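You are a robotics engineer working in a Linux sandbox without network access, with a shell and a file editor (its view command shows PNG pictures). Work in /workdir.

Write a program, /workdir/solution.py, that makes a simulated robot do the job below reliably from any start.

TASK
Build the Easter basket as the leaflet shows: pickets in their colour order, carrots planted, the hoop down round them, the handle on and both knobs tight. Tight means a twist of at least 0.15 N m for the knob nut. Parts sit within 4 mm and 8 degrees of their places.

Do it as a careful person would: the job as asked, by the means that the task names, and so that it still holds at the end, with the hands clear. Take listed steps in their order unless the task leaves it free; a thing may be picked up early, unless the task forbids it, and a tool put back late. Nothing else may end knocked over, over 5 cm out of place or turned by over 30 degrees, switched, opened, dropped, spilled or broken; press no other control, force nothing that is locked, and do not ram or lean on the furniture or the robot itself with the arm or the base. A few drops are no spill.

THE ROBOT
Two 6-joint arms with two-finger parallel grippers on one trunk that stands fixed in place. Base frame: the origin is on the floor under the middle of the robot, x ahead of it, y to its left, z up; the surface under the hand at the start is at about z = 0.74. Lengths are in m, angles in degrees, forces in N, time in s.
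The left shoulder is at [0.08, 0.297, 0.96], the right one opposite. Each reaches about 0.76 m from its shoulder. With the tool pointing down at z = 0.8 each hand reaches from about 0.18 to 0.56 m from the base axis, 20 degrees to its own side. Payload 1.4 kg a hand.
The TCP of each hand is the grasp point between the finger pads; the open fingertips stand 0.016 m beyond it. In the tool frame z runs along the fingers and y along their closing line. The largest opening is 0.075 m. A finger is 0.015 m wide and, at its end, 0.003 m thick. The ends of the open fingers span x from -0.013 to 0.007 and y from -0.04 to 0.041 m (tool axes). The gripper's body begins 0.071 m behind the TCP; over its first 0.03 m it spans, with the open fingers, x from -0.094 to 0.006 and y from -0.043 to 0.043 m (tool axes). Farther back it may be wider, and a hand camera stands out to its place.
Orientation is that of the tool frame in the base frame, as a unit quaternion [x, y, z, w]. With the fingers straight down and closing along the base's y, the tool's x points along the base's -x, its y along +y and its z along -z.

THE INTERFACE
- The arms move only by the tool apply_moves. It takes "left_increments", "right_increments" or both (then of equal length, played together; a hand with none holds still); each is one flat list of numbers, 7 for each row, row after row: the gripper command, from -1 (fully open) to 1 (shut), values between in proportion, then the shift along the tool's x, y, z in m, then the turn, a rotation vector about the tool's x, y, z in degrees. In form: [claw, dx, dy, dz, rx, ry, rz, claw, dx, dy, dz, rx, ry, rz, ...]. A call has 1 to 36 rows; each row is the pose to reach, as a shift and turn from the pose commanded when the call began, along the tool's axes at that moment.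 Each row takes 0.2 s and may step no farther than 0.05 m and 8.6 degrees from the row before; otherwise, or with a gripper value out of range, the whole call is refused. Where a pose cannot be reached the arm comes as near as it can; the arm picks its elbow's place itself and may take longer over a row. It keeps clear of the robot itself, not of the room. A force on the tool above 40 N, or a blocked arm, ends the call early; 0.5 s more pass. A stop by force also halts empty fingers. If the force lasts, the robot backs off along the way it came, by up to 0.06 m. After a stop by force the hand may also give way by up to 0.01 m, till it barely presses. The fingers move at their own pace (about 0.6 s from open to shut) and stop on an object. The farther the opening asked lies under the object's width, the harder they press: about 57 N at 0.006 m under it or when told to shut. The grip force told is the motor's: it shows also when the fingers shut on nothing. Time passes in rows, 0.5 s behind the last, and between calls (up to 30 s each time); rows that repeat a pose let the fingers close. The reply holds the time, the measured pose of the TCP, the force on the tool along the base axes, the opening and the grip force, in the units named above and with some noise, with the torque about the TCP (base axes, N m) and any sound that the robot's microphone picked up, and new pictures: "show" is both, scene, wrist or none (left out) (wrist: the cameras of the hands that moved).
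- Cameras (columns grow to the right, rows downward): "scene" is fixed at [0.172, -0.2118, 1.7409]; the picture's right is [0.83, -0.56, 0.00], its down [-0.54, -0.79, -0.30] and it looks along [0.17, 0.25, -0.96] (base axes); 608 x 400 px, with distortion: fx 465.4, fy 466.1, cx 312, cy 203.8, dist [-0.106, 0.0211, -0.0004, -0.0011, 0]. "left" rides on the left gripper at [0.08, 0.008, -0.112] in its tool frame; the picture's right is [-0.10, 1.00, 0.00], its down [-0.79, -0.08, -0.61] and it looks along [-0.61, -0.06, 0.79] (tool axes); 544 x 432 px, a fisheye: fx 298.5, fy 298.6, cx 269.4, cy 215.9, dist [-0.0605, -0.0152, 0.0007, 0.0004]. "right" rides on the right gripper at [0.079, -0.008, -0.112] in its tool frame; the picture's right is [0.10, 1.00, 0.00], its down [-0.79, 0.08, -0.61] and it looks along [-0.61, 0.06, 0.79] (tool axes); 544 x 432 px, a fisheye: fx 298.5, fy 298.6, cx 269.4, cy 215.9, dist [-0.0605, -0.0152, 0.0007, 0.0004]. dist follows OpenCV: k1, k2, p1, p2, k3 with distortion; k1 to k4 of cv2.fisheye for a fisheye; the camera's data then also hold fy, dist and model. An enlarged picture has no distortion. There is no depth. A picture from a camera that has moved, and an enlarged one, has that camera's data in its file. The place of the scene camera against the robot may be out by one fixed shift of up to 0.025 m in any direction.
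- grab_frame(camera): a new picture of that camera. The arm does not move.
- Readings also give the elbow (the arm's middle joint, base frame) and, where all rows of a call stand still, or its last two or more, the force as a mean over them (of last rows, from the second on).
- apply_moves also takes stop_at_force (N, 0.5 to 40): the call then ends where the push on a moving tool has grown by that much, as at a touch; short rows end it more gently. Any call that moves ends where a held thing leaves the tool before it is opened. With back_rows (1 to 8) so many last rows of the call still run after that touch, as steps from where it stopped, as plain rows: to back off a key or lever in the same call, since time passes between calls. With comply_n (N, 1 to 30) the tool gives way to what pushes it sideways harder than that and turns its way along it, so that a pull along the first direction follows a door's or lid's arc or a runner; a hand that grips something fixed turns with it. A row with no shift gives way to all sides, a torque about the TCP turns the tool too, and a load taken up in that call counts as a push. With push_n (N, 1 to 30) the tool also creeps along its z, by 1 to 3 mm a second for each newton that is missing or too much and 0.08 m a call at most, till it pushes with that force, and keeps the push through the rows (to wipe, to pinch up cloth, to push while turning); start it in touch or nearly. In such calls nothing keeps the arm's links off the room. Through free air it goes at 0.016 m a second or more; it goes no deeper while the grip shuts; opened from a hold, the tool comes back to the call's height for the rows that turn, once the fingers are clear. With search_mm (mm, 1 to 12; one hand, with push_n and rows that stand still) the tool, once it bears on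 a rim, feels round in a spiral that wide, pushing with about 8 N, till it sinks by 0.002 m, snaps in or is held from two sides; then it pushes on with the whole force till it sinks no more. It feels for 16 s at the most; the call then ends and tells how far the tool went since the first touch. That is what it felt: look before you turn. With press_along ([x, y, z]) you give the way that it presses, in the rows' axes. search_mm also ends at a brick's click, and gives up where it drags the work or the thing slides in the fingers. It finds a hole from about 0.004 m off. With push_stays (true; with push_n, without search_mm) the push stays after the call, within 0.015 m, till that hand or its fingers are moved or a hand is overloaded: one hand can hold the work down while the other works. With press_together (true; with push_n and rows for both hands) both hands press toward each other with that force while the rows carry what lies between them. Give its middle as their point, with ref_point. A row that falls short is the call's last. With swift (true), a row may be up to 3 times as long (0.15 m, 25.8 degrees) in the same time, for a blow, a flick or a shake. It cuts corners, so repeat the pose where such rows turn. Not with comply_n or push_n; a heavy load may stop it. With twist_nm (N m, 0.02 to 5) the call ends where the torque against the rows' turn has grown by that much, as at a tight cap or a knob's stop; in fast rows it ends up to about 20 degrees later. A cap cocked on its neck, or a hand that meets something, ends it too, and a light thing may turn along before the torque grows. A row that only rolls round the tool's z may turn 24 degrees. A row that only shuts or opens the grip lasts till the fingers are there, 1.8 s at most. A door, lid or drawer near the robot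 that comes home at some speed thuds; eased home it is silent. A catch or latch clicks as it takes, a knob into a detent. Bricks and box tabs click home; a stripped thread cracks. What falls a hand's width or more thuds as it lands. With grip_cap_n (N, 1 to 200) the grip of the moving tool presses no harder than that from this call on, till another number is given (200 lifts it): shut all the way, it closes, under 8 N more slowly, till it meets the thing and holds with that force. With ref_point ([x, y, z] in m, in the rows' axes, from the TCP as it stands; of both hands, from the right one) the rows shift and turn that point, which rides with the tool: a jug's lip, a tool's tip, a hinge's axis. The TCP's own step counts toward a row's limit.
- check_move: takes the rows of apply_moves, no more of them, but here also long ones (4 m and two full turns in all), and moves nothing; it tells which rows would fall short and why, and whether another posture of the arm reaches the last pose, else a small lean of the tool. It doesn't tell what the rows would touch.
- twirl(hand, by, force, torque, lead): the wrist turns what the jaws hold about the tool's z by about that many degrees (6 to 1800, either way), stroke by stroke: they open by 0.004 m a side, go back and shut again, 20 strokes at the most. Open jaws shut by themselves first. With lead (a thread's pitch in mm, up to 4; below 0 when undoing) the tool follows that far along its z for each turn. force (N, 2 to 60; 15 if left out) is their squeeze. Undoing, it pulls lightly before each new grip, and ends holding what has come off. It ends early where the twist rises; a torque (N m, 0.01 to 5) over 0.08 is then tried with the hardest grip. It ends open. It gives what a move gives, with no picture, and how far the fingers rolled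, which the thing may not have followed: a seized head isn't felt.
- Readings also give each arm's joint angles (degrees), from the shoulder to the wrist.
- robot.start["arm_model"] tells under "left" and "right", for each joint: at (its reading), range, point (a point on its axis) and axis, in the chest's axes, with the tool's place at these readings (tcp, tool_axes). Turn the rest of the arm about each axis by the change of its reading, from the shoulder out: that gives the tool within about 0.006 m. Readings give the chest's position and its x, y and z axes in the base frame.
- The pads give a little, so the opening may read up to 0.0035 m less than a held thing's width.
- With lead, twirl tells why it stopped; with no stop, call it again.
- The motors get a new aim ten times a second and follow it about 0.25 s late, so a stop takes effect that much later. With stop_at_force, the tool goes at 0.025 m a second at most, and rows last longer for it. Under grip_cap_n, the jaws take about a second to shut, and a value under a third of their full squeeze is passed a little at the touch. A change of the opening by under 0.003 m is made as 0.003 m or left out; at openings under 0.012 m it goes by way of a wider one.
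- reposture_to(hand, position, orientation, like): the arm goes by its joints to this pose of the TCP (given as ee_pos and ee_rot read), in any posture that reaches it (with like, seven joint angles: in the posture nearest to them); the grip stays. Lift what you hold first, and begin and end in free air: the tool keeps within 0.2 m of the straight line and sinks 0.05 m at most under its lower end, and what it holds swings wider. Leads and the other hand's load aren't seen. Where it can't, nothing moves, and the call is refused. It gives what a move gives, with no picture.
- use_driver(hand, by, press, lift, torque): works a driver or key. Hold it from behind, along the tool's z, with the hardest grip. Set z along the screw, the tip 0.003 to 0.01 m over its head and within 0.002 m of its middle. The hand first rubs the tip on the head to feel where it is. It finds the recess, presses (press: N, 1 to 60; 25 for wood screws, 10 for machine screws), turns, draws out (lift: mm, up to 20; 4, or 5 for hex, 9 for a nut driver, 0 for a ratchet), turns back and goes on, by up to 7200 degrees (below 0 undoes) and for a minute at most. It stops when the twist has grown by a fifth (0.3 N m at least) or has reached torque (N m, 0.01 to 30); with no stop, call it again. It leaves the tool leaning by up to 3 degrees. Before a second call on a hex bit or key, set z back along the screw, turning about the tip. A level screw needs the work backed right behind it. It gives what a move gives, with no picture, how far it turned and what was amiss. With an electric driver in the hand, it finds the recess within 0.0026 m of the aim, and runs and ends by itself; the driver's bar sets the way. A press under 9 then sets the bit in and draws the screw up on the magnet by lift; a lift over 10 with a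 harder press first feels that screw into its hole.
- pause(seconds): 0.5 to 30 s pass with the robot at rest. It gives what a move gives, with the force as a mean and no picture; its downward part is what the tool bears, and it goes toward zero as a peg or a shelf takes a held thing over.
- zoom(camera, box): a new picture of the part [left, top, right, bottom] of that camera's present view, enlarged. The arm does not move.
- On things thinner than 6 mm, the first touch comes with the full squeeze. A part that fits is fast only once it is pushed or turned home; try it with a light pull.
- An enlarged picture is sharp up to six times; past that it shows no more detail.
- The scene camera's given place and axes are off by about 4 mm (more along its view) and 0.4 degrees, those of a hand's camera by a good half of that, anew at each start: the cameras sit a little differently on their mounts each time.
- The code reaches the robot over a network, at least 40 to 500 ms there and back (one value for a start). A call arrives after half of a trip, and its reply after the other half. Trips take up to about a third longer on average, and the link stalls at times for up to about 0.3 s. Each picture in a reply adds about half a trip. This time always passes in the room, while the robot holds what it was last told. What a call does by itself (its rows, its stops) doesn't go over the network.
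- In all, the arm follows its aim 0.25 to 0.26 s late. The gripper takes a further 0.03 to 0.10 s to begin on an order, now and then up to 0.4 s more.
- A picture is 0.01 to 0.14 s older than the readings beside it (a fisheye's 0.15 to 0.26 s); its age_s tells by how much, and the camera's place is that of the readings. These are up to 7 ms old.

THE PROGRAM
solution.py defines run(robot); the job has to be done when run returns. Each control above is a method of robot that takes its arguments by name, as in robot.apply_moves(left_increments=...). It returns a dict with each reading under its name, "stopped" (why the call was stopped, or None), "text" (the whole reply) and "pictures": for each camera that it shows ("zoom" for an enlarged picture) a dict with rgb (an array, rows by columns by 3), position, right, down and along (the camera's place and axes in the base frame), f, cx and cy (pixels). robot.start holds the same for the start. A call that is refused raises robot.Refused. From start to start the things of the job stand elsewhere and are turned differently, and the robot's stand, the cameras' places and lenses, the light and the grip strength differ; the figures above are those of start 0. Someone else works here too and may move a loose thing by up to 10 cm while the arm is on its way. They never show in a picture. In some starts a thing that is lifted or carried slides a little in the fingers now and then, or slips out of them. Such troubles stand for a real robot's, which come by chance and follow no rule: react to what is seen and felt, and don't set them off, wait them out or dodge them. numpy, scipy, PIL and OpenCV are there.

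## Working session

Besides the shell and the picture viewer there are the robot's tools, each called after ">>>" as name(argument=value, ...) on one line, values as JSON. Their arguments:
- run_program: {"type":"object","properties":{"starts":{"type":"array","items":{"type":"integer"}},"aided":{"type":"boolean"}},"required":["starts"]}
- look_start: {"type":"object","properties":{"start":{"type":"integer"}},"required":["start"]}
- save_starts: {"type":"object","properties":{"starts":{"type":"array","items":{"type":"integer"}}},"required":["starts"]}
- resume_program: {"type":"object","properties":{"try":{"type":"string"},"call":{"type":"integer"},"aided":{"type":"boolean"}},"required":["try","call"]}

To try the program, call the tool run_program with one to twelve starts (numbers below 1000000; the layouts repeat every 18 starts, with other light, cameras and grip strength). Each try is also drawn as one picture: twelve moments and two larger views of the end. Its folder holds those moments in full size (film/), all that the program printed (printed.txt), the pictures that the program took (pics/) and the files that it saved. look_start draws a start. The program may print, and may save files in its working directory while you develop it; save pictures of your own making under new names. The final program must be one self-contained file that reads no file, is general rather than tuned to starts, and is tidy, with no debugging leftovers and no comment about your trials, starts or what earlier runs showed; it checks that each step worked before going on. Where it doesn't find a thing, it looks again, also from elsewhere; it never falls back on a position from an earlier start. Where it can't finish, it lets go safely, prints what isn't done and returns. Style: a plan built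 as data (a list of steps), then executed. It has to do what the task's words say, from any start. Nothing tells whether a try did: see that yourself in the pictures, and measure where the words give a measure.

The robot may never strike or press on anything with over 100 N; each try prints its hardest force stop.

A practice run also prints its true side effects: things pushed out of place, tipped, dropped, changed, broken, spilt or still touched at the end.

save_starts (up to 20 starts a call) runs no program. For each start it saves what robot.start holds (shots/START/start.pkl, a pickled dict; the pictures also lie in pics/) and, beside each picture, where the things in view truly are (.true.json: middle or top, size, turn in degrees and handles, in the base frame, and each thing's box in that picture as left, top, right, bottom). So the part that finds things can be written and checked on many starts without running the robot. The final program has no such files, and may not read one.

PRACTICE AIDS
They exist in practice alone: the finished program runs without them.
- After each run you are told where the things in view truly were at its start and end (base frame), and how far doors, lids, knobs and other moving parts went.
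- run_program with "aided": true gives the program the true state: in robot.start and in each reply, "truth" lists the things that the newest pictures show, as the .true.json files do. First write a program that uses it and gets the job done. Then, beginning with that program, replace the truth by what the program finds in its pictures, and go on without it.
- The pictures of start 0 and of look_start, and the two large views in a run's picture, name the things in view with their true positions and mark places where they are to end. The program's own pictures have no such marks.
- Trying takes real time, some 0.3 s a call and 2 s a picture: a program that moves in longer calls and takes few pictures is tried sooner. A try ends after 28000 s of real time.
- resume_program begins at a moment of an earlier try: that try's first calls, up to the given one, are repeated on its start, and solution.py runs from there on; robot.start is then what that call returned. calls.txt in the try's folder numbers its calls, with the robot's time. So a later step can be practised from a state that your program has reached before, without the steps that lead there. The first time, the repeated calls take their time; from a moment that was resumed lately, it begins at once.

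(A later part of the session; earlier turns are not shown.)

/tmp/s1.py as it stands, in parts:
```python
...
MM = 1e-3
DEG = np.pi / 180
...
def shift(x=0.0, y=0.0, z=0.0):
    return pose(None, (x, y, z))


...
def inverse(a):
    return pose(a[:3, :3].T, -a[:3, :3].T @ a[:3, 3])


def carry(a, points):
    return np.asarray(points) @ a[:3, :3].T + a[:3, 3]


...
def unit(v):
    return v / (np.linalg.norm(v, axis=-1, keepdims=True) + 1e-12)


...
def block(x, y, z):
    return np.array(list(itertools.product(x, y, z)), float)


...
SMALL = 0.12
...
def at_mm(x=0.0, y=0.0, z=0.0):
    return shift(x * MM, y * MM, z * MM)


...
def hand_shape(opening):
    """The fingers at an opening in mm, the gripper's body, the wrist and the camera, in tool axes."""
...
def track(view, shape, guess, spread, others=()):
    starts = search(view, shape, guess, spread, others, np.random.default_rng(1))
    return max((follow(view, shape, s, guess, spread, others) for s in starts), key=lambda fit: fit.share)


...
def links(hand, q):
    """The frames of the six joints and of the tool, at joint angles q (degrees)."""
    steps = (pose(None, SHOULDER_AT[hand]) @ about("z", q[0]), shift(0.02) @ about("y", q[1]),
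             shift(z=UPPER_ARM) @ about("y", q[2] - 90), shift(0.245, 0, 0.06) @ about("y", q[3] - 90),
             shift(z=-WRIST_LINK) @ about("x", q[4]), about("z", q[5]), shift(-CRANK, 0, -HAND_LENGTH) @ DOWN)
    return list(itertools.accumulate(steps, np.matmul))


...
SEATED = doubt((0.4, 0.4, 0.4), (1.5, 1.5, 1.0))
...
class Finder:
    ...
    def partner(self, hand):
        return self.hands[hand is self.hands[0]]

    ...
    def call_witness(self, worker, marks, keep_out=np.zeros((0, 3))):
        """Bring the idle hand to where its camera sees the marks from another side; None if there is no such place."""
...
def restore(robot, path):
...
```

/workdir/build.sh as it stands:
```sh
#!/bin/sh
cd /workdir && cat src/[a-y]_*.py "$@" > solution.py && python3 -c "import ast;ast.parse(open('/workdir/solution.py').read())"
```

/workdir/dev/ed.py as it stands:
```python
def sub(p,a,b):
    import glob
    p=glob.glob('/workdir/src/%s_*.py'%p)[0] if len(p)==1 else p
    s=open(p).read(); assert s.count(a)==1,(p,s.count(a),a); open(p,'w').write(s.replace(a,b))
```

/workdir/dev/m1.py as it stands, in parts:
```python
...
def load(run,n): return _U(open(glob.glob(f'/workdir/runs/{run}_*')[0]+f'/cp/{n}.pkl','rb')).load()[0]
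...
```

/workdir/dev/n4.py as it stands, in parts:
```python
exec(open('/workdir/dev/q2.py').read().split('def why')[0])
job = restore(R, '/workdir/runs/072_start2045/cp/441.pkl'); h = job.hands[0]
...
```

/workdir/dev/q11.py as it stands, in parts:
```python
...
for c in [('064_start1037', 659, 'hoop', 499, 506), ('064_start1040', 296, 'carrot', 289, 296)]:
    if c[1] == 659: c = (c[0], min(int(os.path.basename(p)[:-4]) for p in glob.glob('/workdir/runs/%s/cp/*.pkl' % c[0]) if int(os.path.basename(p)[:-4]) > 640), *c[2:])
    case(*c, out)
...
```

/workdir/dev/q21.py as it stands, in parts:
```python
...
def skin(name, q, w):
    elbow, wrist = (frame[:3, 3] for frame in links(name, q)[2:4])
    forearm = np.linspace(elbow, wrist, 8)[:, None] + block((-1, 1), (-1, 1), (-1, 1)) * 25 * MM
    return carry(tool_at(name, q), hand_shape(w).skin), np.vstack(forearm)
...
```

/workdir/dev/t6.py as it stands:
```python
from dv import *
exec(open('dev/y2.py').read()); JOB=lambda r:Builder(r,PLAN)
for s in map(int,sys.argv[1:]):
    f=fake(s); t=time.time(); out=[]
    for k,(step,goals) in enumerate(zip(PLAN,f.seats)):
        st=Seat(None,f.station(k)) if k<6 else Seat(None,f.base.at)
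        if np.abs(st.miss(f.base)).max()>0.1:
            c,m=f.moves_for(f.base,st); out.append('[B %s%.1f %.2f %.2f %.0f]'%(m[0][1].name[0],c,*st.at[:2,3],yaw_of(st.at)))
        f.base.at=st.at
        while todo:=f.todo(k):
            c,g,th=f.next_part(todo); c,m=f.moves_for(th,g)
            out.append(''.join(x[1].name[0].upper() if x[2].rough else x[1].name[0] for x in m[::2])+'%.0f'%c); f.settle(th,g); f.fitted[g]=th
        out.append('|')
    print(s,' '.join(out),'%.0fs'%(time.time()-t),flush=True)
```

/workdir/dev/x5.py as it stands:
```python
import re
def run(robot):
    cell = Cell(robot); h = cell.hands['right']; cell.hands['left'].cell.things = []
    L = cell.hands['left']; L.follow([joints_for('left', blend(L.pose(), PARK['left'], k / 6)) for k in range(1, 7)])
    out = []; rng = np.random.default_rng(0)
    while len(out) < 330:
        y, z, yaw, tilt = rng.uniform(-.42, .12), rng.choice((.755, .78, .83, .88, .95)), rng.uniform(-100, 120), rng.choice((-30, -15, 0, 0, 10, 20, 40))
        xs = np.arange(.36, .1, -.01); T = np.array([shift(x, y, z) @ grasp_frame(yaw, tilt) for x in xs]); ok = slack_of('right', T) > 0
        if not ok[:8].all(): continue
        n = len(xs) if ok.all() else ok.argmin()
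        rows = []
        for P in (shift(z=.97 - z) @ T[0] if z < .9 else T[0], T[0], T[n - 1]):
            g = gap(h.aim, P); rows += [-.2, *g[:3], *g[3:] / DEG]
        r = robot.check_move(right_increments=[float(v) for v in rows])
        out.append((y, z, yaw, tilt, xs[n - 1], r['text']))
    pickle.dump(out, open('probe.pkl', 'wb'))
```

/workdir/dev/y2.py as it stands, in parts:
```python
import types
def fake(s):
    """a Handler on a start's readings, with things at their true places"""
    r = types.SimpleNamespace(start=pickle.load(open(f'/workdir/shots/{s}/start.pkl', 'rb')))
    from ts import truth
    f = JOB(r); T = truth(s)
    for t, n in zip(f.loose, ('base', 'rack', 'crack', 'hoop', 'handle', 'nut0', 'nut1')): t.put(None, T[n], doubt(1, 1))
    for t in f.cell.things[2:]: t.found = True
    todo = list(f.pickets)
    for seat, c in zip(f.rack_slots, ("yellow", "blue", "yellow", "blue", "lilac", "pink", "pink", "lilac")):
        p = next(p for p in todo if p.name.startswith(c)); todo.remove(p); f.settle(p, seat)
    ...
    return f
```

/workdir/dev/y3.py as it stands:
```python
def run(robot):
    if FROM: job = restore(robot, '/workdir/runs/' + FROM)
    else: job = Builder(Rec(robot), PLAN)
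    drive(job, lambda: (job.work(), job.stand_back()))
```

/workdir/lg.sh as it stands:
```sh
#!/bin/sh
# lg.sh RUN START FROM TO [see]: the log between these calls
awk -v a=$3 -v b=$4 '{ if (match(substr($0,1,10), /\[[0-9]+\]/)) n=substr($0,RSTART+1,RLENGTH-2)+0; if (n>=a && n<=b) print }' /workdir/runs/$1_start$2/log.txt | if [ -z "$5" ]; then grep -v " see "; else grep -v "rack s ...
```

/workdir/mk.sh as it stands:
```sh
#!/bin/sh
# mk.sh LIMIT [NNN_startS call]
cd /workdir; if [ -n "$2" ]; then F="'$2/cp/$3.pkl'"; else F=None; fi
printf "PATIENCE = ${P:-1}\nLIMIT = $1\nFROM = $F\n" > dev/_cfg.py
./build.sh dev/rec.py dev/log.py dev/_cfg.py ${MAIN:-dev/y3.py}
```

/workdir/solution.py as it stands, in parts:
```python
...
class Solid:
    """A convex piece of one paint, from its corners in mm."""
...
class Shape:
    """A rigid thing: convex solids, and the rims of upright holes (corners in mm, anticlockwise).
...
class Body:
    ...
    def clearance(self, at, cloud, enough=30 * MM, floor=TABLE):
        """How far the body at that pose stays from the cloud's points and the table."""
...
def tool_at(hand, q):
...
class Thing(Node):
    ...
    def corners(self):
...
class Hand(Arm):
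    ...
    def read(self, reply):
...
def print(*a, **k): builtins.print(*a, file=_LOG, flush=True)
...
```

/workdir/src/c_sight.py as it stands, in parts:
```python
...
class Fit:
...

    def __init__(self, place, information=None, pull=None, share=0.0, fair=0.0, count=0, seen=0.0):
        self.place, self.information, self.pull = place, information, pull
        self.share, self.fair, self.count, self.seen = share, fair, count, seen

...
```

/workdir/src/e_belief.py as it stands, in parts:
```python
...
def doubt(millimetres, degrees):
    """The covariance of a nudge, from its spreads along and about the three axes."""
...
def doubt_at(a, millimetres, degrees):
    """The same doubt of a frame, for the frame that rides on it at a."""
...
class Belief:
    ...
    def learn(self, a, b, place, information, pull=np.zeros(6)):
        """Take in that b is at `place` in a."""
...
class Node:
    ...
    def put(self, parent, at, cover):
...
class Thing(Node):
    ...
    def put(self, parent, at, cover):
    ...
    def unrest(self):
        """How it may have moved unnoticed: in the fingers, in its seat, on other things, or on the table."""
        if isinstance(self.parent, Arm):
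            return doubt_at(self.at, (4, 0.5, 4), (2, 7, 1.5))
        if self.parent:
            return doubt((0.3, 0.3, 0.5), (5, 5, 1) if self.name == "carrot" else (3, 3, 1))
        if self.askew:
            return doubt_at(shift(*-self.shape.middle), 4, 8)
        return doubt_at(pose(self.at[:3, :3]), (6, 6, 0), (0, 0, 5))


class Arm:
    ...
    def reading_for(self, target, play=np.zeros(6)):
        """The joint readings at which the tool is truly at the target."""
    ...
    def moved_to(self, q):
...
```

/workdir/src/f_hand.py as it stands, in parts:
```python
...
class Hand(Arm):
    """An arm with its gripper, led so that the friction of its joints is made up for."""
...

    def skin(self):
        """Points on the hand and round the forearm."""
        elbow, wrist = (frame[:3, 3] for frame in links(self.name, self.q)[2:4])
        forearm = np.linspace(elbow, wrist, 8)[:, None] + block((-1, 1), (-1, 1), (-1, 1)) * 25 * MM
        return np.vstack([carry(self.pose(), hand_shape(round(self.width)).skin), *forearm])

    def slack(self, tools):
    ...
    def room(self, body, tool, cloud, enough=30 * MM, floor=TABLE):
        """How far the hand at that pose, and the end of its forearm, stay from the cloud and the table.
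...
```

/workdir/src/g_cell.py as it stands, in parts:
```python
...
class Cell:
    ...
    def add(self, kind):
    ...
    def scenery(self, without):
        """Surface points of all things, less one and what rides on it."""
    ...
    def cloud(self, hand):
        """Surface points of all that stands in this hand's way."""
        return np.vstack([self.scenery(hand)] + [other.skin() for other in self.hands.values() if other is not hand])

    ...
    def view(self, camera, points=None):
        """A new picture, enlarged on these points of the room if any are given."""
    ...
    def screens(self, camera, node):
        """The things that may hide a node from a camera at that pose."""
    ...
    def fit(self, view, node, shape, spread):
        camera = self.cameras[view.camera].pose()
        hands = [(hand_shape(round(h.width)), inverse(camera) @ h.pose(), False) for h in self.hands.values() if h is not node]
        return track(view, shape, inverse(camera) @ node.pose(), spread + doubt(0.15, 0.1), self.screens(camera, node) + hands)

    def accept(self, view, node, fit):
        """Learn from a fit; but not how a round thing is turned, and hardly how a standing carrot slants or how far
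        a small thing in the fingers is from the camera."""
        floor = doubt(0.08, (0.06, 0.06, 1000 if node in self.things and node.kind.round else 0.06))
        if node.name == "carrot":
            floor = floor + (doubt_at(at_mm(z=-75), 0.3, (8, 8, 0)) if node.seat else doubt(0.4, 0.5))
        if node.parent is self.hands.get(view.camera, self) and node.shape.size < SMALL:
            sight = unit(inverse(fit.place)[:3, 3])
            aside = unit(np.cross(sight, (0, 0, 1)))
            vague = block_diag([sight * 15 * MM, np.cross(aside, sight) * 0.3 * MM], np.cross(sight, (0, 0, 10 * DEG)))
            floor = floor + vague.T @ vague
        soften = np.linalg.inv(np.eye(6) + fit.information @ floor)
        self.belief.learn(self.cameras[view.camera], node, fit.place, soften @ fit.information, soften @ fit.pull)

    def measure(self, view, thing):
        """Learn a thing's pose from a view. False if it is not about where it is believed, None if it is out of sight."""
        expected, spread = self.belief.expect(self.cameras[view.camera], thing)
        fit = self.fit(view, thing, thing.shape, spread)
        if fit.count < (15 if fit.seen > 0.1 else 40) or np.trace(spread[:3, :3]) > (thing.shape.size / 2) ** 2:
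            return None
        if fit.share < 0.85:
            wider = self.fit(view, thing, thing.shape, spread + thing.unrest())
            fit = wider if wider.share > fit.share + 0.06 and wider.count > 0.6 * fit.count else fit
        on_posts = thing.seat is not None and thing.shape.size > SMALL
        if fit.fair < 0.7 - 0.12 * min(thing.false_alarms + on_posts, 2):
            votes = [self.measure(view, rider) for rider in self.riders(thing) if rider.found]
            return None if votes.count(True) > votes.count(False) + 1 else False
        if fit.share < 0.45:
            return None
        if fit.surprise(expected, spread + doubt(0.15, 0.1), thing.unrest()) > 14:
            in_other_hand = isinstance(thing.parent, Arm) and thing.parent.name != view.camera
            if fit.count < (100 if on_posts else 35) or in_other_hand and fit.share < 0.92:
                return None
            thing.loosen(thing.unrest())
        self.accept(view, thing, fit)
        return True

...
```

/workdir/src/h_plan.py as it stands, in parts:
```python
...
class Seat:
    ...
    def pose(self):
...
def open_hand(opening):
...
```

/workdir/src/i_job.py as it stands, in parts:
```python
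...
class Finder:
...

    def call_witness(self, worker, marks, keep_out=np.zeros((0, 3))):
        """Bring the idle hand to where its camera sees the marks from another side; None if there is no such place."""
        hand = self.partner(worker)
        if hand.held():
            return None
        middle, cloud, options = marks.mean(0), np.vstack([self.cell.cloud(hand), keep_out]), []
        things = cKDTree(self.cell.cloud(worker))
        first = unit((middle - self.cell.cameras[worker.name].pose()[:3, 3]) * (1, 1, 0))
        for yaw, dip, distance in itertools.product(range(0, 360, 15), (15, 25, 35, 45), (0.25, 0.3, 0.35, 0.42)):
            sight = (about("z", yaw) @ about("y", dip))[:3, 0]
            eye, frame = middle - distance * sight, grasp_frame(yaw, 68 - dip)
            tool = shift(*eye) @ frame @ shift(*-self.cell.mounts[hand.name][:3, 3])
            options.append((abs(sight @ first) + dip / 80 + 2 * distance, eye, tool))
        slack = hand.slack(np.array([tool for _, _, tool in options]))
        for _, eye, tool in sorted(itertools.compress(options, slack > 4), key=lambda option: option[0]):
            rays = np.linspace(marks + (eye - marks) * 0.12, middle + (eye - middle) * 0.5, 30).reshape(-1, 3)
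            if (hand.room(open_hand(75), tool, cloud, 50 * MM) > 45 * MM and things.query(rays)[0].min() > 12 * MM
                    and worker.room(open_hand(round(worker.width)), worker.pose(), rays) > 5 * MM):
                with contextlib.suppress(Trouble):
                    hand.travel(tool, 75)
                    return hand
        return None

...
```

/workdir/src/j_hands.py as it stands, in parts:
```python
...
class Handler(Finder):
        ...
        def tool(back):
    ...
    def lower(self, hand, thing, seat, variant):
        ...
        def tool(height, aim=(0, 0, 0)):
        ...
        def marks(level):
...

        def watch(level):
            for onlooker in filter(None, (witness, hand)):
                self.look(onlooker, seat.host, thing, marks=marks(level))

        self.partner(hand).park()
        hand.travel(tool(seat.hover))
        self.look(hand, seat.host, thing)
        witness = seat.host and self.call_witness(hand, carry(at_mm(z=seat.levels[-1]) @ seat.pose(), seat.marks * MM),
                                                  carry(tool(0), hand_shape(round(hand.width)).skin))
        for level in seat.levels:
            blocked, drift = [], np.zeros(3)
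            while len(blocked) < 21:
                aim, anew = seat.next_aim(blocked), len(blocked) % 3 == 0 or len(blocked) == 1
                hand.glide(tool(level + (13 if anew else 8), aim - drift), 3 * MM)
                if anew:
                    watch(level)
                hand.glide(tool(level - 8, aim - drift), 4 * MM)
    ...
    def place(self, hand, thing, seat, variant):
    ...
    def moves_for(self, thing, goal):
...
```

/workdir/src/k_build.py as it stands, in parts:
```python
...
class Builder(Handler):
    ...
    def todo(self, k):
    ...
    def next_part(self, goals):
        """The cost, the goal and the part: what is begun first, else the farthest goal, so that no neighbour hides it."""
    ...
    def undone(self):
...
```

```bash
cd /workdir && ./lg.sh 075 2068 545 640 see | grep -v "hoop\|knob\|handle\| glide z1[01]" | head -120
```

```text
 [545] see r pink picket share 1.00/1.00 n 36 moved [0. 0.1 0. 0.2 -0. -0.]
 [546] see l pink picket share 0.96/0.96 n 67 moved [0.1 0.1 -0.2 -0. 0. 0.]
[547] t960 l glide z77.6 err [0.3 -0.6 0.1 -0. 0. 0.1] F [-0.9 0.8 1.5] w 24.0 50.7
[548] t961 l glide z69.9 err [0.4 -0.3 2.9 0.2 -0.1 0.1] F [-0.8 -0.9 3.8] w 24.0 51.0
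 miss [-0.5 -0.5 -0.1 0.1 -0.1]
[550] t963 l grip 39 F [-0.7 0.6 -0.8] w 39.2 0.2
 [552] see l pink picket share 0.99/0.99 n 118 moved [-0.1 0.1 -0. -1.4 -0. 0.]
 [552] see l base share 1.00/1.00 n 48 moved [-0.9 1. -0.2 -0. 0. 0.2]
== TAKE left pink picket tilt 45 [0.513 0.188 0.746]
[553] t971 r travel [0.25 -0.45 1.] err [-1.1 0.9 -0.8 -0.1 -0.1 0.1] F [2.3 -0.9 1.8] w 75.2 0.0
[554] t976 l travel [0.509 0.216 0.852] err [0.9 -0.6 0.6 -0.2 -0. 0.] F [0.3 -0.8 0.8] w 19.2 0.1
 [555] see l pink picket share 0.99/0.99 n 59 moved [-0.1 0.2 -0.4 0.1 0.1 -0.5]
 [555] see l base share 0.88/0.95 n 173 moved [0.1 -0.7 0.2 0.1 -0.2 -0.1]
[556] t978 l glide z99.9 err [-0.9 1.4 -0.5 -0. 0.2 0.] F [1.5 1. 1.2] w 19.2 0.1
 [557] see l pink picket share 1.00/1.00 n 58 moved [-0.2 -0.1 -0.3 -0.1 0.1 -0.5]
[558] t979 l glide z87.0 err [1. 0.5 -0.1 -0.1 -0.2 -0.] F [0.2 0.9 1.6] w 19.2 0.0
 [559] see l pink picket share 1.00/1.00 n 59 moved [-0.1 0.1 -0.1 -0. 0. 0.]
[560] t980 l grip 0 F [1.4 0.3 1.5] w 4.4 51.1
== RIGHT pink picket [-0. -0.1 -0.3 1.4 -0.7]
[561] t982 l glide z84.7 err [-0.4 -0.7 -0.2 0.2 0. 0.1] F [-3.6 -0.6 -0.1] w 4.4 50.7
 [564] see l pink picket share 1.00/1.00 n 57 moved [-0.3 -0.3 -0. -0.2 0.2 -0.1]
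== LOWER left pink picket base [0.428 -0.073 0.747]
[565] t991 l travel [0.43 -0.069 0.854] err [2.6 0.9 -0.4 -0.2 -0.3 -0.2] F [-0.7 0.2 1.3] w 4.0 50.6
 [566] see l base share 0.89/0.91 n 247 moved [0.4 -0.2 -0.9 -0. -0. -0.1]
 [566] see l pink picket share 0.98/0.98 n 58 moved [2.2 -0. -0.8 -0.1 -0.9 0.]
[567] t996 r travel [0.272 -0.107 0.91] err [0.9 -1.2 0.4 -0. 0.2 -0.1] F [1.6 0.9 1.2] w 75.2 0.1
 [569] see r base share 0.98/0.99 n 88 moved [0.2 -0.6 0.9 -0.1 0.1 0.1]
 [569] see r pink picket share 0.96/0.96 n 50 moved [-0.5 1.1 -3.3 0. 0.1 -0.]
 [570] see l base share 1.00/1.00 n 66 moved [-0. -0.3 0.5 -0.1 -0.1 0.1]
 [570] see l pink picket share 1.00/1.00 n 32 moved [-0.4 -0.9 0.2 -0.6 -0.5 -0.1]
[571] t999 l glide z92.8 err [1.1 -0.9 8.7 -0.5 -0.5 0.1] F [4.1 -1.7 2.5] w 4.0 51.2
 BLOCKED 1 [0.9 2.1 0.3] aim [-0.1 0.1 0.]
 [573] see r base share 0.99/0.99 n 87 moved [0.4 -0.5 0.5 -0.1 0. -0.]
 [573] see r pink picket share 0.98/0.98 n 48 moved [-1.7 1.5 1.4 1.2 1.2 -1.3]
 [574] see l base share 0.95/0.95 n 70 moved [-0.2 0.5 0.5 -0.1 -0.1 -0.1]
 [574] see l pink picket share 1.00/1.00 n 32 moved [2.1 -2.8 -1.7 -1.9 -1.7 1.4]
[575] t1002 l glide z90.5 err [0.9 -1.4 10.8 -0.5 -0.8 -0.] F [3.8 -1.1 2.3] w 4.0 50.8
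 BLOCKED 2 [1.5 1.6 0.3] aim [0. -0.2 -0.]
[577] t1005 l glide z90.5 err [1.8 -2.1 10.4 -0.6 -0.2 0.5] F [2.7 -0.4 6.9] w 4.0 50.9
 BLOCKED 3 [0.5 2.7 0.] aim [-0. -0.2 -0.]
 [579] see r base share 1.00/1.00 n 85 moved [0.5 -0.4 0.3 -0.1 -0. -0.]
 [579] see r pink picket share 0.96/0.96 n 50 moved [-0.1 0.8 0.4 0.6 0.4 -0.5]
 [580] see l base share 0.98/0.98 n 76 moved [0.1 -0. 0.4 -0.1 -0.1 -0.1]
 [580] see l pink picket share 1.00/1.00 n 31 moved [2.8 -3.4 -2.1 -2.4 -2.2 1.8]
[581] t1008 l glide z89.8 err [2.2 -0.9 11.2 -0.1 -0.6 -0.7] F [4.1 -0.1 7.7] w 4.0 50.9
 BLOCKED 4 [-0.4 0.5 0.6] aim [0.3 -0.1 -0.]
[583] t1011 l glide z89.8 err [-0.5 0.8 10.3 0.2 -0.2 -1.1] F [1.7 0.4 5.6] w 4.0 51.0
 BLOCKED 5 [-0.5 -3.6 0.7] aim [0.3 -0.3 0.]
[585] t1013 l glide z89.8 err [0.6 -2.2 11.1 -0.4 -0.5 0.1] F [3. -0.1 5.9] w 4.0 50.5
 BLOCKED 6 [2.2 0.8 0.1] aim [0.3 -0.2 -0.]
 [587] see r base share 0.98/0.99 n 86 moved [0.2 0.1 0.4 -0. -0. 0.]
 [587] see r pink picket share 0.95/0.95 n 60 moved [0.2 0.6 0.1 0.6 -0.2 -0.2]
 [588] see l base share 0.91/0.91 n 82 moved [-0.9 0.3 0.1 -0.1 -0.1 0.1]
 [588] see l pink picket share 1.00/1.00 n 33 moved [2.8 -3.3 -2.1 -2.4 -2.1 1.7]
[589] t1017 l glide z89.3 err [1.9 -0.2 11.3 -0.4 -0.2 -0.6] F [2.8 -0.6 6.4] w 4.0 50.8
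 BLOCKED 7 [-0.9 -0.1 0.8] aim [0.3 -0.3 -0.]
[591] t1019 l glide z89.3 err [1.9 -0.6 11.9 -0.4 -0.1 -0.3] F [2.7 1.6 6.6] w 4.0 50.6
 BLOCKED 8 [-0.3 0.2 0.5] aim [0.4 -0.2 -0.]
[593] t1022 l glide z89.3 err [2.5 -0.8 12.2 -0.5 -0.1 0.] F [1.6 2. 6.3] w 4.0 51.1
 BLOCKED 9 [-0.2 1.1 0.3] aim [0.3 -0.6 -0.]
 [595] see r base share 0.99/0.99 n 86 moved [0.4 -0.2 0.3 -0. -0. -0.]
 [595] see r pink picket share 0.98/0.98 n 50 moved [-1.1 0.7 -0.9 0.5 0.6 -0.2]
 [596] see l base share 0.96/0.96 n 79 moved [0.2 -0.3 0.1 -0.1 -0.1 -0.1]
 [596] see l pink picket share 0.98/0.98 n 32 moved [3.1 -4. -2.2 -2.9 -2.5 2.]
[597] t1026 l glide z89.9 err [1.6 -2.1 11.3 -0.3 -0.4 -0.5] F [2.1 -0.8 7.7] w 4.0 51.5
 BLOCKED 10 [1.9 -0.4 0.5] aim [0.3 -0.7 -0.]
[599] t1028 l glide z89.9 err [0.8 -0.2 11.4 -0.2 -0.3 -0.6] F [0.5 -0.1 5.3] w 4.0 50.4
 BLOCKED 11 [0.2 -2.3 0.5] aim [0.5 -0.2 0.]
[601] t1031 l glide z89.9 err [2.7 -1. 11.7 -0.5 -0.3 0.] F [2.3 -0.2 6.2] w 4.0 51.2
 BLOCKED 12 [0.1 1.5 0.3] aim [0.2 -0.7 0.]
 [603] see r base share 0.99/0.99 n 84 moved [0.3 -0.2 0.3 -0. -0. -0.]
 [603] see r pink picket share 0.96/0.96 n 83 moved [0.5 -0.7 0.2 -0.2 -0.5 0.3]
 [604] see l base share 0.97/0.97 n 75 moved [0.2 0.5 0.5 -0. -0.1 -0.]
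 [604] see l pink picket share 0.99/0.99 n 33 moved [3.4 -3.7 -2.5 -2.8 -2.3 2.]
[605] t1034 l glide z89.2 err [2. -1.6 11.8 -0.5 -0.6 0.2] F [-0.9 0.6 3.9] w 4.0 50.9
 BLOCKED 13 [1.3 0.2 0.1] aim [-0.1 -0.9 0.]
[607] t1037 l glide z89.2 err [2.4 -1.3 11.6 -0.6 -0.2 0.5] F [2.5 0.5 5.6] w 4.0 51.0
 BLOCKED 14 [-0.5 0.3 -0.] aim [0.3 -0.6 0.]
[609] t1039 l glide z89.2 err [-0.7 -0.7 10.7 -0.3 -0.1 0.2] F [0.4 1.4 5.5] w 4.0 50.7
 BLOCKED 15 [1. -3.4 0.] aim [-0.1 -1. 0.]
 [611] see r base share 0.99/1.00 n 85 moved [0.4 -0.3 0.3 -0. -0.1 -0.1]
 [611] see r pink picket share 0.97/0.97 n 86 moved [0.2 0.2 -0.7 0.1 0.1 0.]
 [612] see l base share 0.93/0.94 n 82 moved [-0.7 0.1 0.1 -0.1 -0.1 0.1]
 [612] see l pink picket share 1.00/1.00 n 33 moved [3. -3.9 -2.2 -3. -2.5 1.8]
[613] t1043 l glide z89.5 err [1. -0.3 11.4 -0.3 -0.2 0.2] F [-3.4 2.3 5.3] w 4.0 51.6
 BLOCKED 16 [-0.8 -2.1 0.] aim [-0.1 -1. 0.]
[615] t1045 l glide z89.5 err [-1. -1.4 10.8 0. -0.2 0.1] F [-2.7 1. 3.7] w 4.0 51.4
 BLOCKED 17 [1.4 -3.3 -0.1] aim [-0.1 -1. 0.]
[617] t1048 l glide z89.5 err [1.7 -0.8 11.3 -0.5 -0.2 0.4] F [2. -1. 6.] w 4.0 50.8
 BLOCKED 18 [-0.9 -0.1 0.1] aim [-0.1 -1.1 0.]
 [619] see r base share 1.00/1.00 n 86 moved [0.5 -0.1 0.3 -0. -0. -0.1]
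 [619] see r pink picket share 0.97/0.97 n 83 moved [-0.3 -0.4 -0.5 -0.1 0. 0.]
 [620] see l base share 0.91/0.92 n 79 moved [0.2 -0. 0.4 -0. -0.1 -0.]
 [620] see l pink picket share 0.98/0.98 n 33 moved [3. -3.6 -2.2 -2.8 -2.3 1.7]
[621] t1051 l glide z89.7 err [1. -0.8 11.3 -0.7 -0.1 0.] F [-1.7 3. 5.4] w 4.0 51.3
 BLOCKED 19 [-0.2 -1.3 0.5] aim [0.6 -0.5 -0.]
[623] t1054 l glide z89.7 err [0.7 -1.4 11.6 -0.1 -0.2 -0.1] F [1.7 0.1 7.3] w 4.0 50.9
 BLOCKED 20 [1.2 -1.3 0.1] aim [0.2 -0.4 -0.]
[625] t1056 l glide z89.7 err [2.9 -1.6 11. -0.6 -0.6 0.2] F [3.9 -1.2 6.5] w 4.0 50.7
Trying again: the pink picket does not go down.
CHECKPOINT 626 fitted 10 real 1363
== LOWER left pink picket base [0.428 -0.074 0.747]
[627] t1062 r travel [0.25 -0.45 1.] err [2.6 0.4 1. 0.3 0.2 -0.3] F [-1.5 1.4 -0.9] w 75.2 0.0
[628] t1063 l travel [0.429 -0.071 0.854] err [1.5 -1.1 2.9 -0.4 -0.3 0.4] F [-0.6 0.8 1.4] w 4.0 51.0
 [629] see l base share 0.93/0.94 n 260 moved [0.3 -0.3 -1. 0. -0.1 -0.1]
 [629] see l pink picket share 0.95/0.95 n 59 moved [2.4 -3.4 -2.6 -2.8 -1.1 1.8]
[630] t1067 r travel [0.272 -0.108 0.91] err [-0.2 -1.5 -1.5 0. 0. 0.] F [1.9 1.2 0.] w 75.2 0.0
 [632] see r base share 0.98/0.99 n 88 moved [0.1 -0.5 1. -0.1 0.1 0.1]
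 [632] see r pink picket share 0.96/0.96 n 53 moved [-1.3 0. -1.6 0.2 -0.8 -0.1]
 [633] see l base share 0.97/0.98 n 71 moved [-1. 0.3 0.1 -0.1 -0. 0.1]
 [633] see l pink picket share 1.00/1.00 n 33 moved [-0.1 -0.5 0. -0.3 -0.2 0.]
[634] t1070 l glide z91.4 err [0.3 -1.2 9.7 -0.3 -0.5 0.3] F [-0.1 -0.6 4.9] w 4.0 51.6
 BLOCKED 1 [1.6 1.5 0.] aim [-0.1 0.1 0.]
 [636] see r base share 0.99/0.99 n 87 moved [0.3 -0.4 0.5 -0.1 0. 0.]
 [636] see r pink picket share 0.97/0.97 n 51 moved [-0.6 0.3 -1.1 0.3 0.1 0.2]
 [637] see l base share 0.99/0.99 n 71 moved [-0.5 0.5 0.1 -0. -0.1 -0.]
 [637] see l pink picket share 1.00/1.00 n 32 moved [-0.4 -0.5 0.2 -0.3 -0.1 -0.1]
[638] t1074 l glide z91.9 err [-0.4 -0.5 0.3 -0. 0. 0.4] F [1.4 0.9 1.] w 4.0 51.3
[639] t1076 l glide z84.9 err [-0.7 -0.2 1.9 -0.1 -0. 0.1] F [-2.2 1.5 1.9] w 4.0 51.0
 miss [0.5 -0.4 -1.1 0.1 -0.]
```

```bash
cd /workdir && mkdir -p bak/ctx17a && cp src/* bak/ctx17a/ && cat dev/ed.py && python3 - <<'E'
import sys; sys.path.insert(0,'dev')
from ed import sub
sub('g', '''        return track(view, shape, inverse(camera) @ node.pose(), spread + doubt(0.15, 0.1), self.screens(camera, node) + hands)

    def accept(self, view, node, fit):
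        """Learn from a fit; but not how a round thing is turned, and hardly how a standing carrot slants or how far
        a small thing in the fingers is from the camera."""
        floor = doubt(0.08, (0.06, 0.06, 1000 if node in self.things and node.kind.round else 0.06))
        if node.name == "carrot":
            floor = floor + (doubt_at(at_mm(z=-75), 0.3, (8, 8, 0)) if node.seat else doubt(0.4, 0.5))
        if node.parent is self.hands.get(view.camera, self) and node.shape.size < SMALL:
            sight = unit(inverse(fit.place)[:3, 3])
            aside = unit(np.cross(sight, (0, 0, 1)))
            vague = block_diag([sight * 15 * MM, np.cross(aside, sight) * 0.3 * MM], np.cross(sight, (0, 0, 10 * DEG)))
            floor = floor + vague.T @ vague
        soften = np.linalg.inv(np.eye(6) + fit.information @ floor)
        self.belief.learn(self.cameras[view.camera], node, fit.place, soften @ fit.information, soften @ fit.pull)
''', '''        fit = track(view, shape, inverse(camera) @ node.pose(), spread + doubt(0.15, 0.1), self.screens(camera, node) + hands)
        soften = np.linalg.inv(np.eye(6) + fit.information @ self.vagueness(node, fit.place))
        fit.information, fit.pull = soften @ fit.information, soften @ fit.pull
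        return fit

    def vagueness(self, node, place):
        """What one picture hardly tells: how a round thing is turned, how a standing carrot slants, and how far a small
        thing in the fingers is from the camera."""
        floor = doubt(0.08, (0.06, 0.06, 1000 if node in self.things and node.kind.round else 0.06))
        if node.name == "carrot":
            floor = floor + (doubt_at(at_mm(z=-75), 0.3, (8, 8, 0)) if node.seat else doubt(0.4, 0.5))
        if isinstance(node.parent, Arm) and node.shape.size < SMALL:
            sight = unit(inverse(place)[:3, 3])
            aside = unit(np.cross(sight, (0, 0, 1)))
            vague = block_diag([sight * 15 * MM, np.cross(aside, sight) * 0.3 * MM], np.cross(sight, (0, 0, 10 * DEG)))
            floor = floor + vague.T @ vague
        return floor

    def accept(self, view, node, fit):
        self.belief.learn(self.cameras[view.camera], node, fit.place, fit.information, fit.pull)
''')
sub('g', '''            in_other_hand = isinstance(thing.parent, Arm) and thing.parent.name != view.camera
            if fit.count < (100 if on_posts else 35) or in_other_hand and fit.share < 0.92:
                return None
''', '''            held, clear = isinstance(thing.parent, Arm), fit.share > 0.92
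            own = held and thing.parent.name == view.camera
            if fit.count < (100 if on_posts else 25 if own and clear else 35) or held and not (own or clear):
                return None
''')
sub('c', 'information=None, pull=None, share', 'information=np.zeros((6, 6)), pull=np.zeros(6), share')
sub('e', '''            return doubt_at(self.at, (4, 0.5, 4), (2, 7, 1.5))
''', '''            by_faces = self.name.endswith("picket") and not self.parent.grasp.rough
            return doubt_at(self.at, (4, 0.5, 4), (0.6, 7, 0.8) if by_faces else (2, 7, 1.5))
''')
sub('f', '''    def skin(self):
        """Points on the hand and round the forearm."""
        elbow, wrist = (frame[:3, 3] for frame in links(self.name, self.q)[2:4])
        forearm = np.linspace(elbow, wrist, 8)[:, None] + block((-1, 1), (-1, 1), (-1, 1)) * 25 * MM
        return np.vstack([carry(self.pose(), hand_shape(round(self.width)).skin), *forearm])
''', '''    def berth(self, tool):
        """Points round the hand at that pose and round its forearm, as far out as the robot keeps the other arm away."""
        elbow, wrist = (frame[:3, 3] for frame in links(self.name, self.reading_for(tool))[2:4])
        forearm = np.linspace(elbow, wrist, 8)[:, None] + unit(block(*[(-1, 0, 1)] * 3)) * 70 * MM
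        shape = hand_shape(round(self.width))
        return np.vstack([carry(tool, shape.skin + unit(shape.skin - shape.middle) * 40 * MM), *forearm])
''')
sub('g', '[other.skin() for other in', '[other.berth(other.pose()) for other in')
sub('i', '''    def call_witness(self, worker, marks, keep_out=np.zeros((0, 3))):
        """Bring the idle hand to where its camera sees the marks from another side; None if there is no such place."""
''', '''    def call_witness(self, worker, marks, *bound_for):
        """Bring the idle hand to where its camera sees the marks from another side, clear of the poses that the worker
        is bound for; None if there is no such place."""
''')
sub('i', '''        middle, cloud, options = marks.mean(0), np.vstack([self.cell.cloud(hand), keep_out]), []
        things = cKDTree(self.cell.cloud(worker))
''', '''        middle, cloud, things, options = marks.mean(0), self.cell.scenery(hand), cKDTree(self.cell.scenery(worker)), []
        berth = np.vstack([worker.berth(tool) for tool in (worker.pose(), *bound_for)])
''')
sub('i', '''            if (hand.room(open_hand(75), tool, cloud, 50 * MM) > 45 * MM and things.query(rays)[0].min() > 12 * MM
''', '''            if (hand.room(open_hand(75), tool, cloud, 50 * MM) > 45 * MM and things.query(rays)[0].min() > 12 * MM
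                    and hand.room(open_hand(75), tool, berth, 60 * MM, floor=0) > min(22 + 15 * worker.failures, 55) * MM
''')
sub('j', '''carry(at_mm(z=seat.levels[-1]) @ seat.pose(), seat.marks * MM),
                                                  carry(tool(0), hand_shape(round(hand.width)).skin))''', '''carry(at_mm(z=seat.levels[-1]) @ seat.pose(), seat.marks * MM), tool(0))''')
E
grep -n "\.skin()" src/* dev/log.py dev/t6.py; grep -n "failures" src/*
```

```text
def sub(p,a,b):
    import glob
    p=glob.glob('/workdir/src/%s_*.py'%p)[0] if len(p)==1 else p
    s=open(p).read(); assert s.count(a)==1,(p,s.count(a),a); open(p,'w').write(s.replace(a,b))
src/f_hand.py:34:        self.grasp, self.failures, self.press = None, 0, 0.0
src/h_plan.py:20:        self.leeway, self.failures = 3.3 if host and not release else 6.5, 0
src/h_plan.py:126:        costs[1, :, -1] += 5 * thing.parent.failures
src/h_plan.py:128:    costs[2:] += np.array([2.0 * bool(seat.kind) + 5 * seat.failures for seat in stops]).reshape(-1, 1, 1, 1)
src/i_job.py:211:                    and hand.room(open_hand(75), tool, berth, 60 * MM, floor=0) > min(22 + 15 * worker.failures, 55) * MM
src/j_hands.py:58:        hand.grasp, hand.failures, thing.fallen = grasp, 0, False
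src/j_hands.py:318:                hand.failures += 1
src/j_hands.py:321:                seat.failures += 1
src/j_hands.py:323:                seat.failures -= 1
```

```bash
cd /workdir && python3 - <<'E'
import sys; sys.path.insert(0,'dev')
from ed import sub
sub('f', '''        forearm = np.linspace(elbow, wrist, 8)[:, None] + unit(block(*[(-1, 0, 1)] * 3)) * 70 * MM
        shape = hand_shape(round(self.width))
        return np.vstack([carry(tool, shape.skin + unit(shape.skin - shape.middle) * 40 * MM), *forearm])
''', '''        forearm = np.linspace(elbow, wrist, 12)[:, None] + BALL * 75 * MM
        return np.vstack([carry(tool, berth_shape(round(self.width / 25) * 25).skin), *forearm])
''')
sub('b', '''def grasp_frame(''', '''@functools.lru_cache(maxsize=None)
def berth_shape(opening):
    """The hand with a margin round it."""
    solids = [(solid.corners[:, None] / MM + 40 * BALL).reshape(-1, 3) for solid in hand_shape(opening).solids]
    return Shape([Solid("finger", corners) for corners in solids], spacing=1.0, grain=14 * MM)


def grasp_frame(''')
sub('b', '''DOWN = pose(np.diag([-1.0, 1.0, -1.0]))
''', '''DOWN = pose(np.diag([-1.0, 1.0, -1.0]))
BALL = unit(block((-1, 0, 1), (-1, 0, 1), (-1, 0, 1)))
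''')
sub('i', "berth, 60 * MM, floor=0) > min(22 + 15 * worker.failures, 55) * MM", "berth, floor=0) > 24 * MM")
E
P=12 ./mk.sh 99; cat > dev/q25.py <<'E'
import pickle, sys, glob, re, time
exec(open('/workdir/solution.py').read().split('# ---- dev harness')[0])
rows = pickle.load(open('/workdir/dev/arms2.pkl', 'rb'))
t = time.time(); print(len(berth_shape(75).skin), time.time() - t)
def berth(name, q, w):
    elbow, wrist = (frame[:3, 3] for frame in links(name, q)[2:4])
    forearm = np.linspace(elbow, wrist, 12)[:, None] + BALL * 75 * MM
    return np.vstack([carry(tool_at(name, q), berth_shape(round(w / 25) * 25).skin), *forearm])
def room(name, q, w, cloud):
    frames = links(name, q); forearm = np.linspace(frames[3][:3, 3], frames[2][:3, 3], 6)[:3]
    return min(open_hand(w).clearance(frames[-1], cloud, 0.06, 0), np.linalg.norm(cloud[:, None] - forearm, axis=-1).min() - 0.04) * 1000
for d, D in rows:
    if d[2]: print(d[0][-4:], d[1], 'lr'['right' in d[2][0][:6]], '%.0f %.0f' % (room('left', d[4], d[6], berth('right', d[5], d[7])), room('right', d[5], d[7], berth('left', d[4], d[6]))), end=' | ')
E
python3 dev/q25.py
```

```text
2550 0.11495614051818848
1030 50 r 18 19 | 1030 79 r -23 -7 | 1030 455 l -3 -20 | 1035 394 r 39 20 | 1033 214 r -12 -3 | 1037 415 l 12 14 | 1037 419 r 3 8 | 1037 678 r -3 5 | 1040 133 r -31 -4 | 2024 511 l 8 9 | 2026 41 r -1 5 | 2026 116 r -2 5 | 2040 634 l 7 13 | 2040 636 l 2 1 | 2040 667 l -3 -8 | 2040 668 l -2 -5 | 2045 157 l 15 16 | 2045 165 l 8 12 | 2045 173 l 14 17 | 2045 206 l 15 15 | 2045 214 l 14 16 | 2045 223 l 12 16 | 2045 256 l 13 17 | 2045 455 l 0 3 | 2045 456 l -2 3 | 2046 546 l 23 36 | 2045 4 l 45 44 | 2045 6 l 25 31 | 2045 8 l 25 31 | 2056 53 r 17 19 | 2056 82 r -6 3 | 2056 145 r 15 18 | 2056 504 l 2 -6 | 2056 506 l 0 -10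 | 2063 174 l 14 16 | 2063 184 l 11 15 | 2063 194 l 13 17 | 
```

```bash
cd /workdir && python3 - <<'E'
import sys; sys.path.insert(0,'dev')
from ed import sub
sub('f', '''        elbow, wrist = (frame[:3, 3] for frame in links(self.name, self.reading_for(tool))[2:4])
        forearm = np.linspace(elbow, wrist, 12)[:, None] + BALL * 75 * MM
        return np.vstack([carry(tool, berth_shape(round(self.width / 25) * 25).skin), *forearm])
''', '''        _, _, elbow, wrist, *_, told = links(self.name, self.reading_for(tool))
        forearm = np.linspace(elbow[:3, 3], wrist[:3, 3], 12)[:, None] + BALL * 88 * MM
        return np.vstack([carry(told, berth_shape(round(self.width / 25) * 25).skin), *forearm])
''')
sub('b', '+ 40 * BALL', '+ 52 * BALL')
sub('i', "berth, floor=0) > 24 * MM", "berth, floor=0) > 18 * MM")
E
P=12 ./mk.sh 99; cat > dev/q26.py <<'E'
import glob
exec(open('/workdir/dev/q2.py').read().split('def why')[0])
_berth = Hand.berth
def old_berth(self, tool):
    return carry(tool, berth_old(round(self.width / 25) * 25).skin)
@functools.lru_cache(None)
def berth_old(o):
    return Shape([Solid("finger", (s.corners[:, None] / MM + 27 * BALL).reshape(-1, 3)) for s in hand_shape(o).solids], spacing=1.0, grain=14 * MM)
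chosen = []
Hand.travel = lambda s, t, o=None: chosen.append(t)
for run in sys.argv[1:]:
    out = []
    for f in sorted(glob.glob('/workdir/runs/%s/cp/*.pkl' % run), key=lambda p: int(p.split('/')[-1][:-4])):
        job = restore(R, f)
        if not job.undone(): continue
        k = min(job.undone())
        if job.ready_for != k: continue
        cost, goal, thing = job.next_part(job.todo(k))
        moves = job.moves_for(thing, goal)[1]
        if not moves: continue
        seat, hand, grasp, variant = moves[-1]
        thing.put(hand, inverse(grasp.at), SEATED); hand.grasp = grasp; hand.width = grasp.width
        tool = lambda h: at_mm(z=h) @ goal.pose() @ variant @ grasp.at
        hand.moved_to(hand.reading_for(tool(goal.hover)))
        o = job.partner(hand); o.moved_to(o.reading_for(shift(0.25, 0.45 * o.side, 1.0) @ grasp_frame(30 * o.side)))
        marks = carry(at_mm(z=goal.levels[-1]) @ goal.pose(), goal.marks * MM); s = ''
        for b in (old_berth, _berth):
            Hand.berth = b; chosen.clear()
            if job.call_witness(hand, marks, tool(0)):
                eye = (chosen[0] @ job.cell.mounts[o.name])[:3, 3]; v = marks.mean(0) - eye
                first = unit((marks.mean(0) - job.cell.cameras[hand.name].pose()[:3, 3]) * (1, 1, 0))
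                s += '%.0f/%.0f/%.0f>' % (np.linalg.norm(v) * 100, np.arcsin(-unit(v)[2]) / DEG, np.arccos(abs(unit(v * (1, 1, 0)) @ first)) / DEG)
            else: s += 'none>'
        a, b, _ = s.split('>'); out.append(thing.name[:4] + ' ' + (a if a == b else a + '>' + b))
    P(run, '; '.join(out))
E
timeout 550 python3 dev/q26.py 075_start2063 075_start2068 075_start2053 075_start2055 075_start2056 075_start2069 072_start2046 072_start2048
```

```text
075_start2063 blue 35/25/65; yell 35/25/65; pink 35/25/65; yell 35/15/85; pink 35/15/84
075_start2068 blue none; yell none; pink 35/35/72>none; carr 30/25/27>35/25/27; blue none; yell 35/35/79>none; pink 35/35/87>35/35/42; knob 30/15/86>35/15/71
075_start2053 blue 35/25/27; yell 42/45/87>35/25/27; pink 42/35/27; carr 42/35/64; yell none; blue none; lila none; knob 30/15/48>35/15/48
075_start2055 blue 42/45/63>42/45/27; yell 42/45/72>42/15/12; pink 42/15/12; carr none; blue none; yell 42/45/24>none; pink none; knob 25/15/87>30/15/72
075_start2056 blue 35/35/70>42/35/55; yell 35/35/85>42/35/40; pink 35/35/69>42/35/39; carr 42/15/40; yell 42/15/11; blue none; lila none; knob 30/15/71
075_start2069 yell 30/25/80>42/25/65; blue 30/25/80>42/25/65; lila 42/25/35; carr 30/25/84>35/25/84; blue 30/15/65>35/25/65; yell 30/15/65>35/25/65; pink 30/15/66>35/25/66; knob 25/15/46>30/15/44
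072_start2046 blue 35/35/79>35/25/26; yell 42/15/20; pink 35/15/24; carr 42/35/10>none; yell 42/15/19; blue none; lila none; knob 25/15/83>30/15/68
072_start2048 yell 35/35/86>none; blue 35/35/72>42/35/72; lila 35/35/72>42/35/72; carr 35/35/87>42/15/18; blue 35/25/27>42/25/27; yell 42/45/72>42/25/27; pink 42/45/57; knob 30/15/49>35/15/49
```

```bash
cd /workdir && grep -l check_move dev/*.py runs/*/calls.txt 2>/dev/null | head; grep -h -A3 check_move runs/00*/printed.txt runs/00*/log.txt 2>/dev/null | head -20
```

```text
dev/e1.py
dev/x3.py
dev/x4.py
dev/x5.py
dev/y6.py
runs/003_start0/calls.txt
runs/011_start5/calls.txt
runs/013_start0/calls.txt
runs/050_start13/calls.txt
runs/054_start13/calls.txt
```

```bash
cd /workdir && grep -n -B2 -A4 check_move dev/y6.py dev/x5.py | cut -c1-220 | head -40; ls runs/054_start13; grep -h "row\|reach" runs/054_start13/printed.txt runs/050_start13/printed.txt runs/013_start0/printed.txt | head -8 | cut -c1-400; python3 - <<'E'
import pickle
for d in ('054_start13','050_start13','013_start0','011_start5'):
    try: f=open(f'/workdir/runs/{d}/rec.pkl','rb')
    except Exception as e: continue
    k=0
    while k<3:
        try: m,kw,r=pickle.load(f)
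        except Exception: break
        if m=='check_move': print(d, list(r), r['text'][:500]); k+=1
E
```

```text
dev/y6.py-22-        for t in path:
dev/y6.py-23-            s = gap(hand.aim, t); rows += [1 - opening / 37.5, *s[:3], *s[3:] / DEG]
dev/y6.py:24:        try: text = robot.check_move(**{hand.name + '_increments': [float(v) for v in rows]})['text']
dev/y6.py-25-        except robot.Refused as e: continue
dev/y6.py-26-        out.append((hand.name, tools[i], tools[j], opening, len(path), text))
dev/y6.py-27-    pickle.dump(out, open('probe.pkl', 'wb')); builtins.print(len(out), time.time() - t0)
--
dev/x5.py-12-        for P in (shift(z=.97 - z) @ T[0] if z < .9 else T[0], T[0], T[n - 1]):
dev/x5.py-13-            g = gap(h.aim, P); rows += [-.2, *g[:3], *g[3:] / DEG]
dev/x5.py:14:        r = robot.check_move(right_increments=[float(v) for v in rows])
dev/x5.py-15-        out.append((y, z, yaw, tilt, xs[n - 1], r['text']))
dev/x5.py-16-    pickle.dump(out, open('probe.pkl', 'wb'))
calls.txt
film
film.png
log.txt
pics
printed.txt
probe.pkl
rec.pkl
solution.py
```

```bash
cd /workdir && python3 - <<'E'
import pickle,collections,re
out=pickle.load(open('runs/054_start13/probe.pkl','rb'))
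seen=set()
for o in out:
    k=re.sub(r'[-\d.,]+','',o[-1])[:70]
    if k not in seen: seen.add(k); print(repr(o[-1][:420]))
E
```

```text
"right hand would fall short: row 15 (row 15: the arm would meet the robot's body; short by 0.098 m and 0.0 degrees; no clear posture reaches the last pose from here)"
'every row is in reach'
"left hand would fall short: row 15 (row 15: the arm would meet the robot's body; short by 0.018 m and 0.0 degrees; no clear posture reaches the last pose from here)"
'right hand would fall short: row 13, 14, 15 (row 13: joint 4 at its end (1 is at the shoulder); short by 0.033 m and 281.0 degrees; no clear posture reaches the last pose from here)'
'left hand would fall short: row 13, 14, 15 (row 13: joint 6 at its end (1 is at the shoulder); short by 0.008 m and 106.0 degrees; no clear posture reaches the last pose from here)'
'left hand would fall short: row 14, 15 (row 14: joint 6 at its end (1 is at the shoulder); short by 0.009 m and 114.0 degrees; another posture of the arm reaches the last pose)'
'right hand would fall short: row 14, 15 (row 14: joint 4 at its end (1 is at the shoulder); short by 0.015 m and 256.0 degrees; another posture of the arm reaches the last pose)'
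"left hand would fall short: row 14, 15 (row 14: the arm can't take that pose from this posture; short by 0.024 m and 194.0 degrees; no clear posture reaches the last pose from here)"
'left hand would fall short: row 13 (row 13: joint 4 at its end (1 is at the shoulder); short by 0.037 m and 308.0 degrees; no clear posture reaches the last pose from here; it does with the tool turned by [-9.0, 10.0, -6.0] degrees about the base axes)'
```

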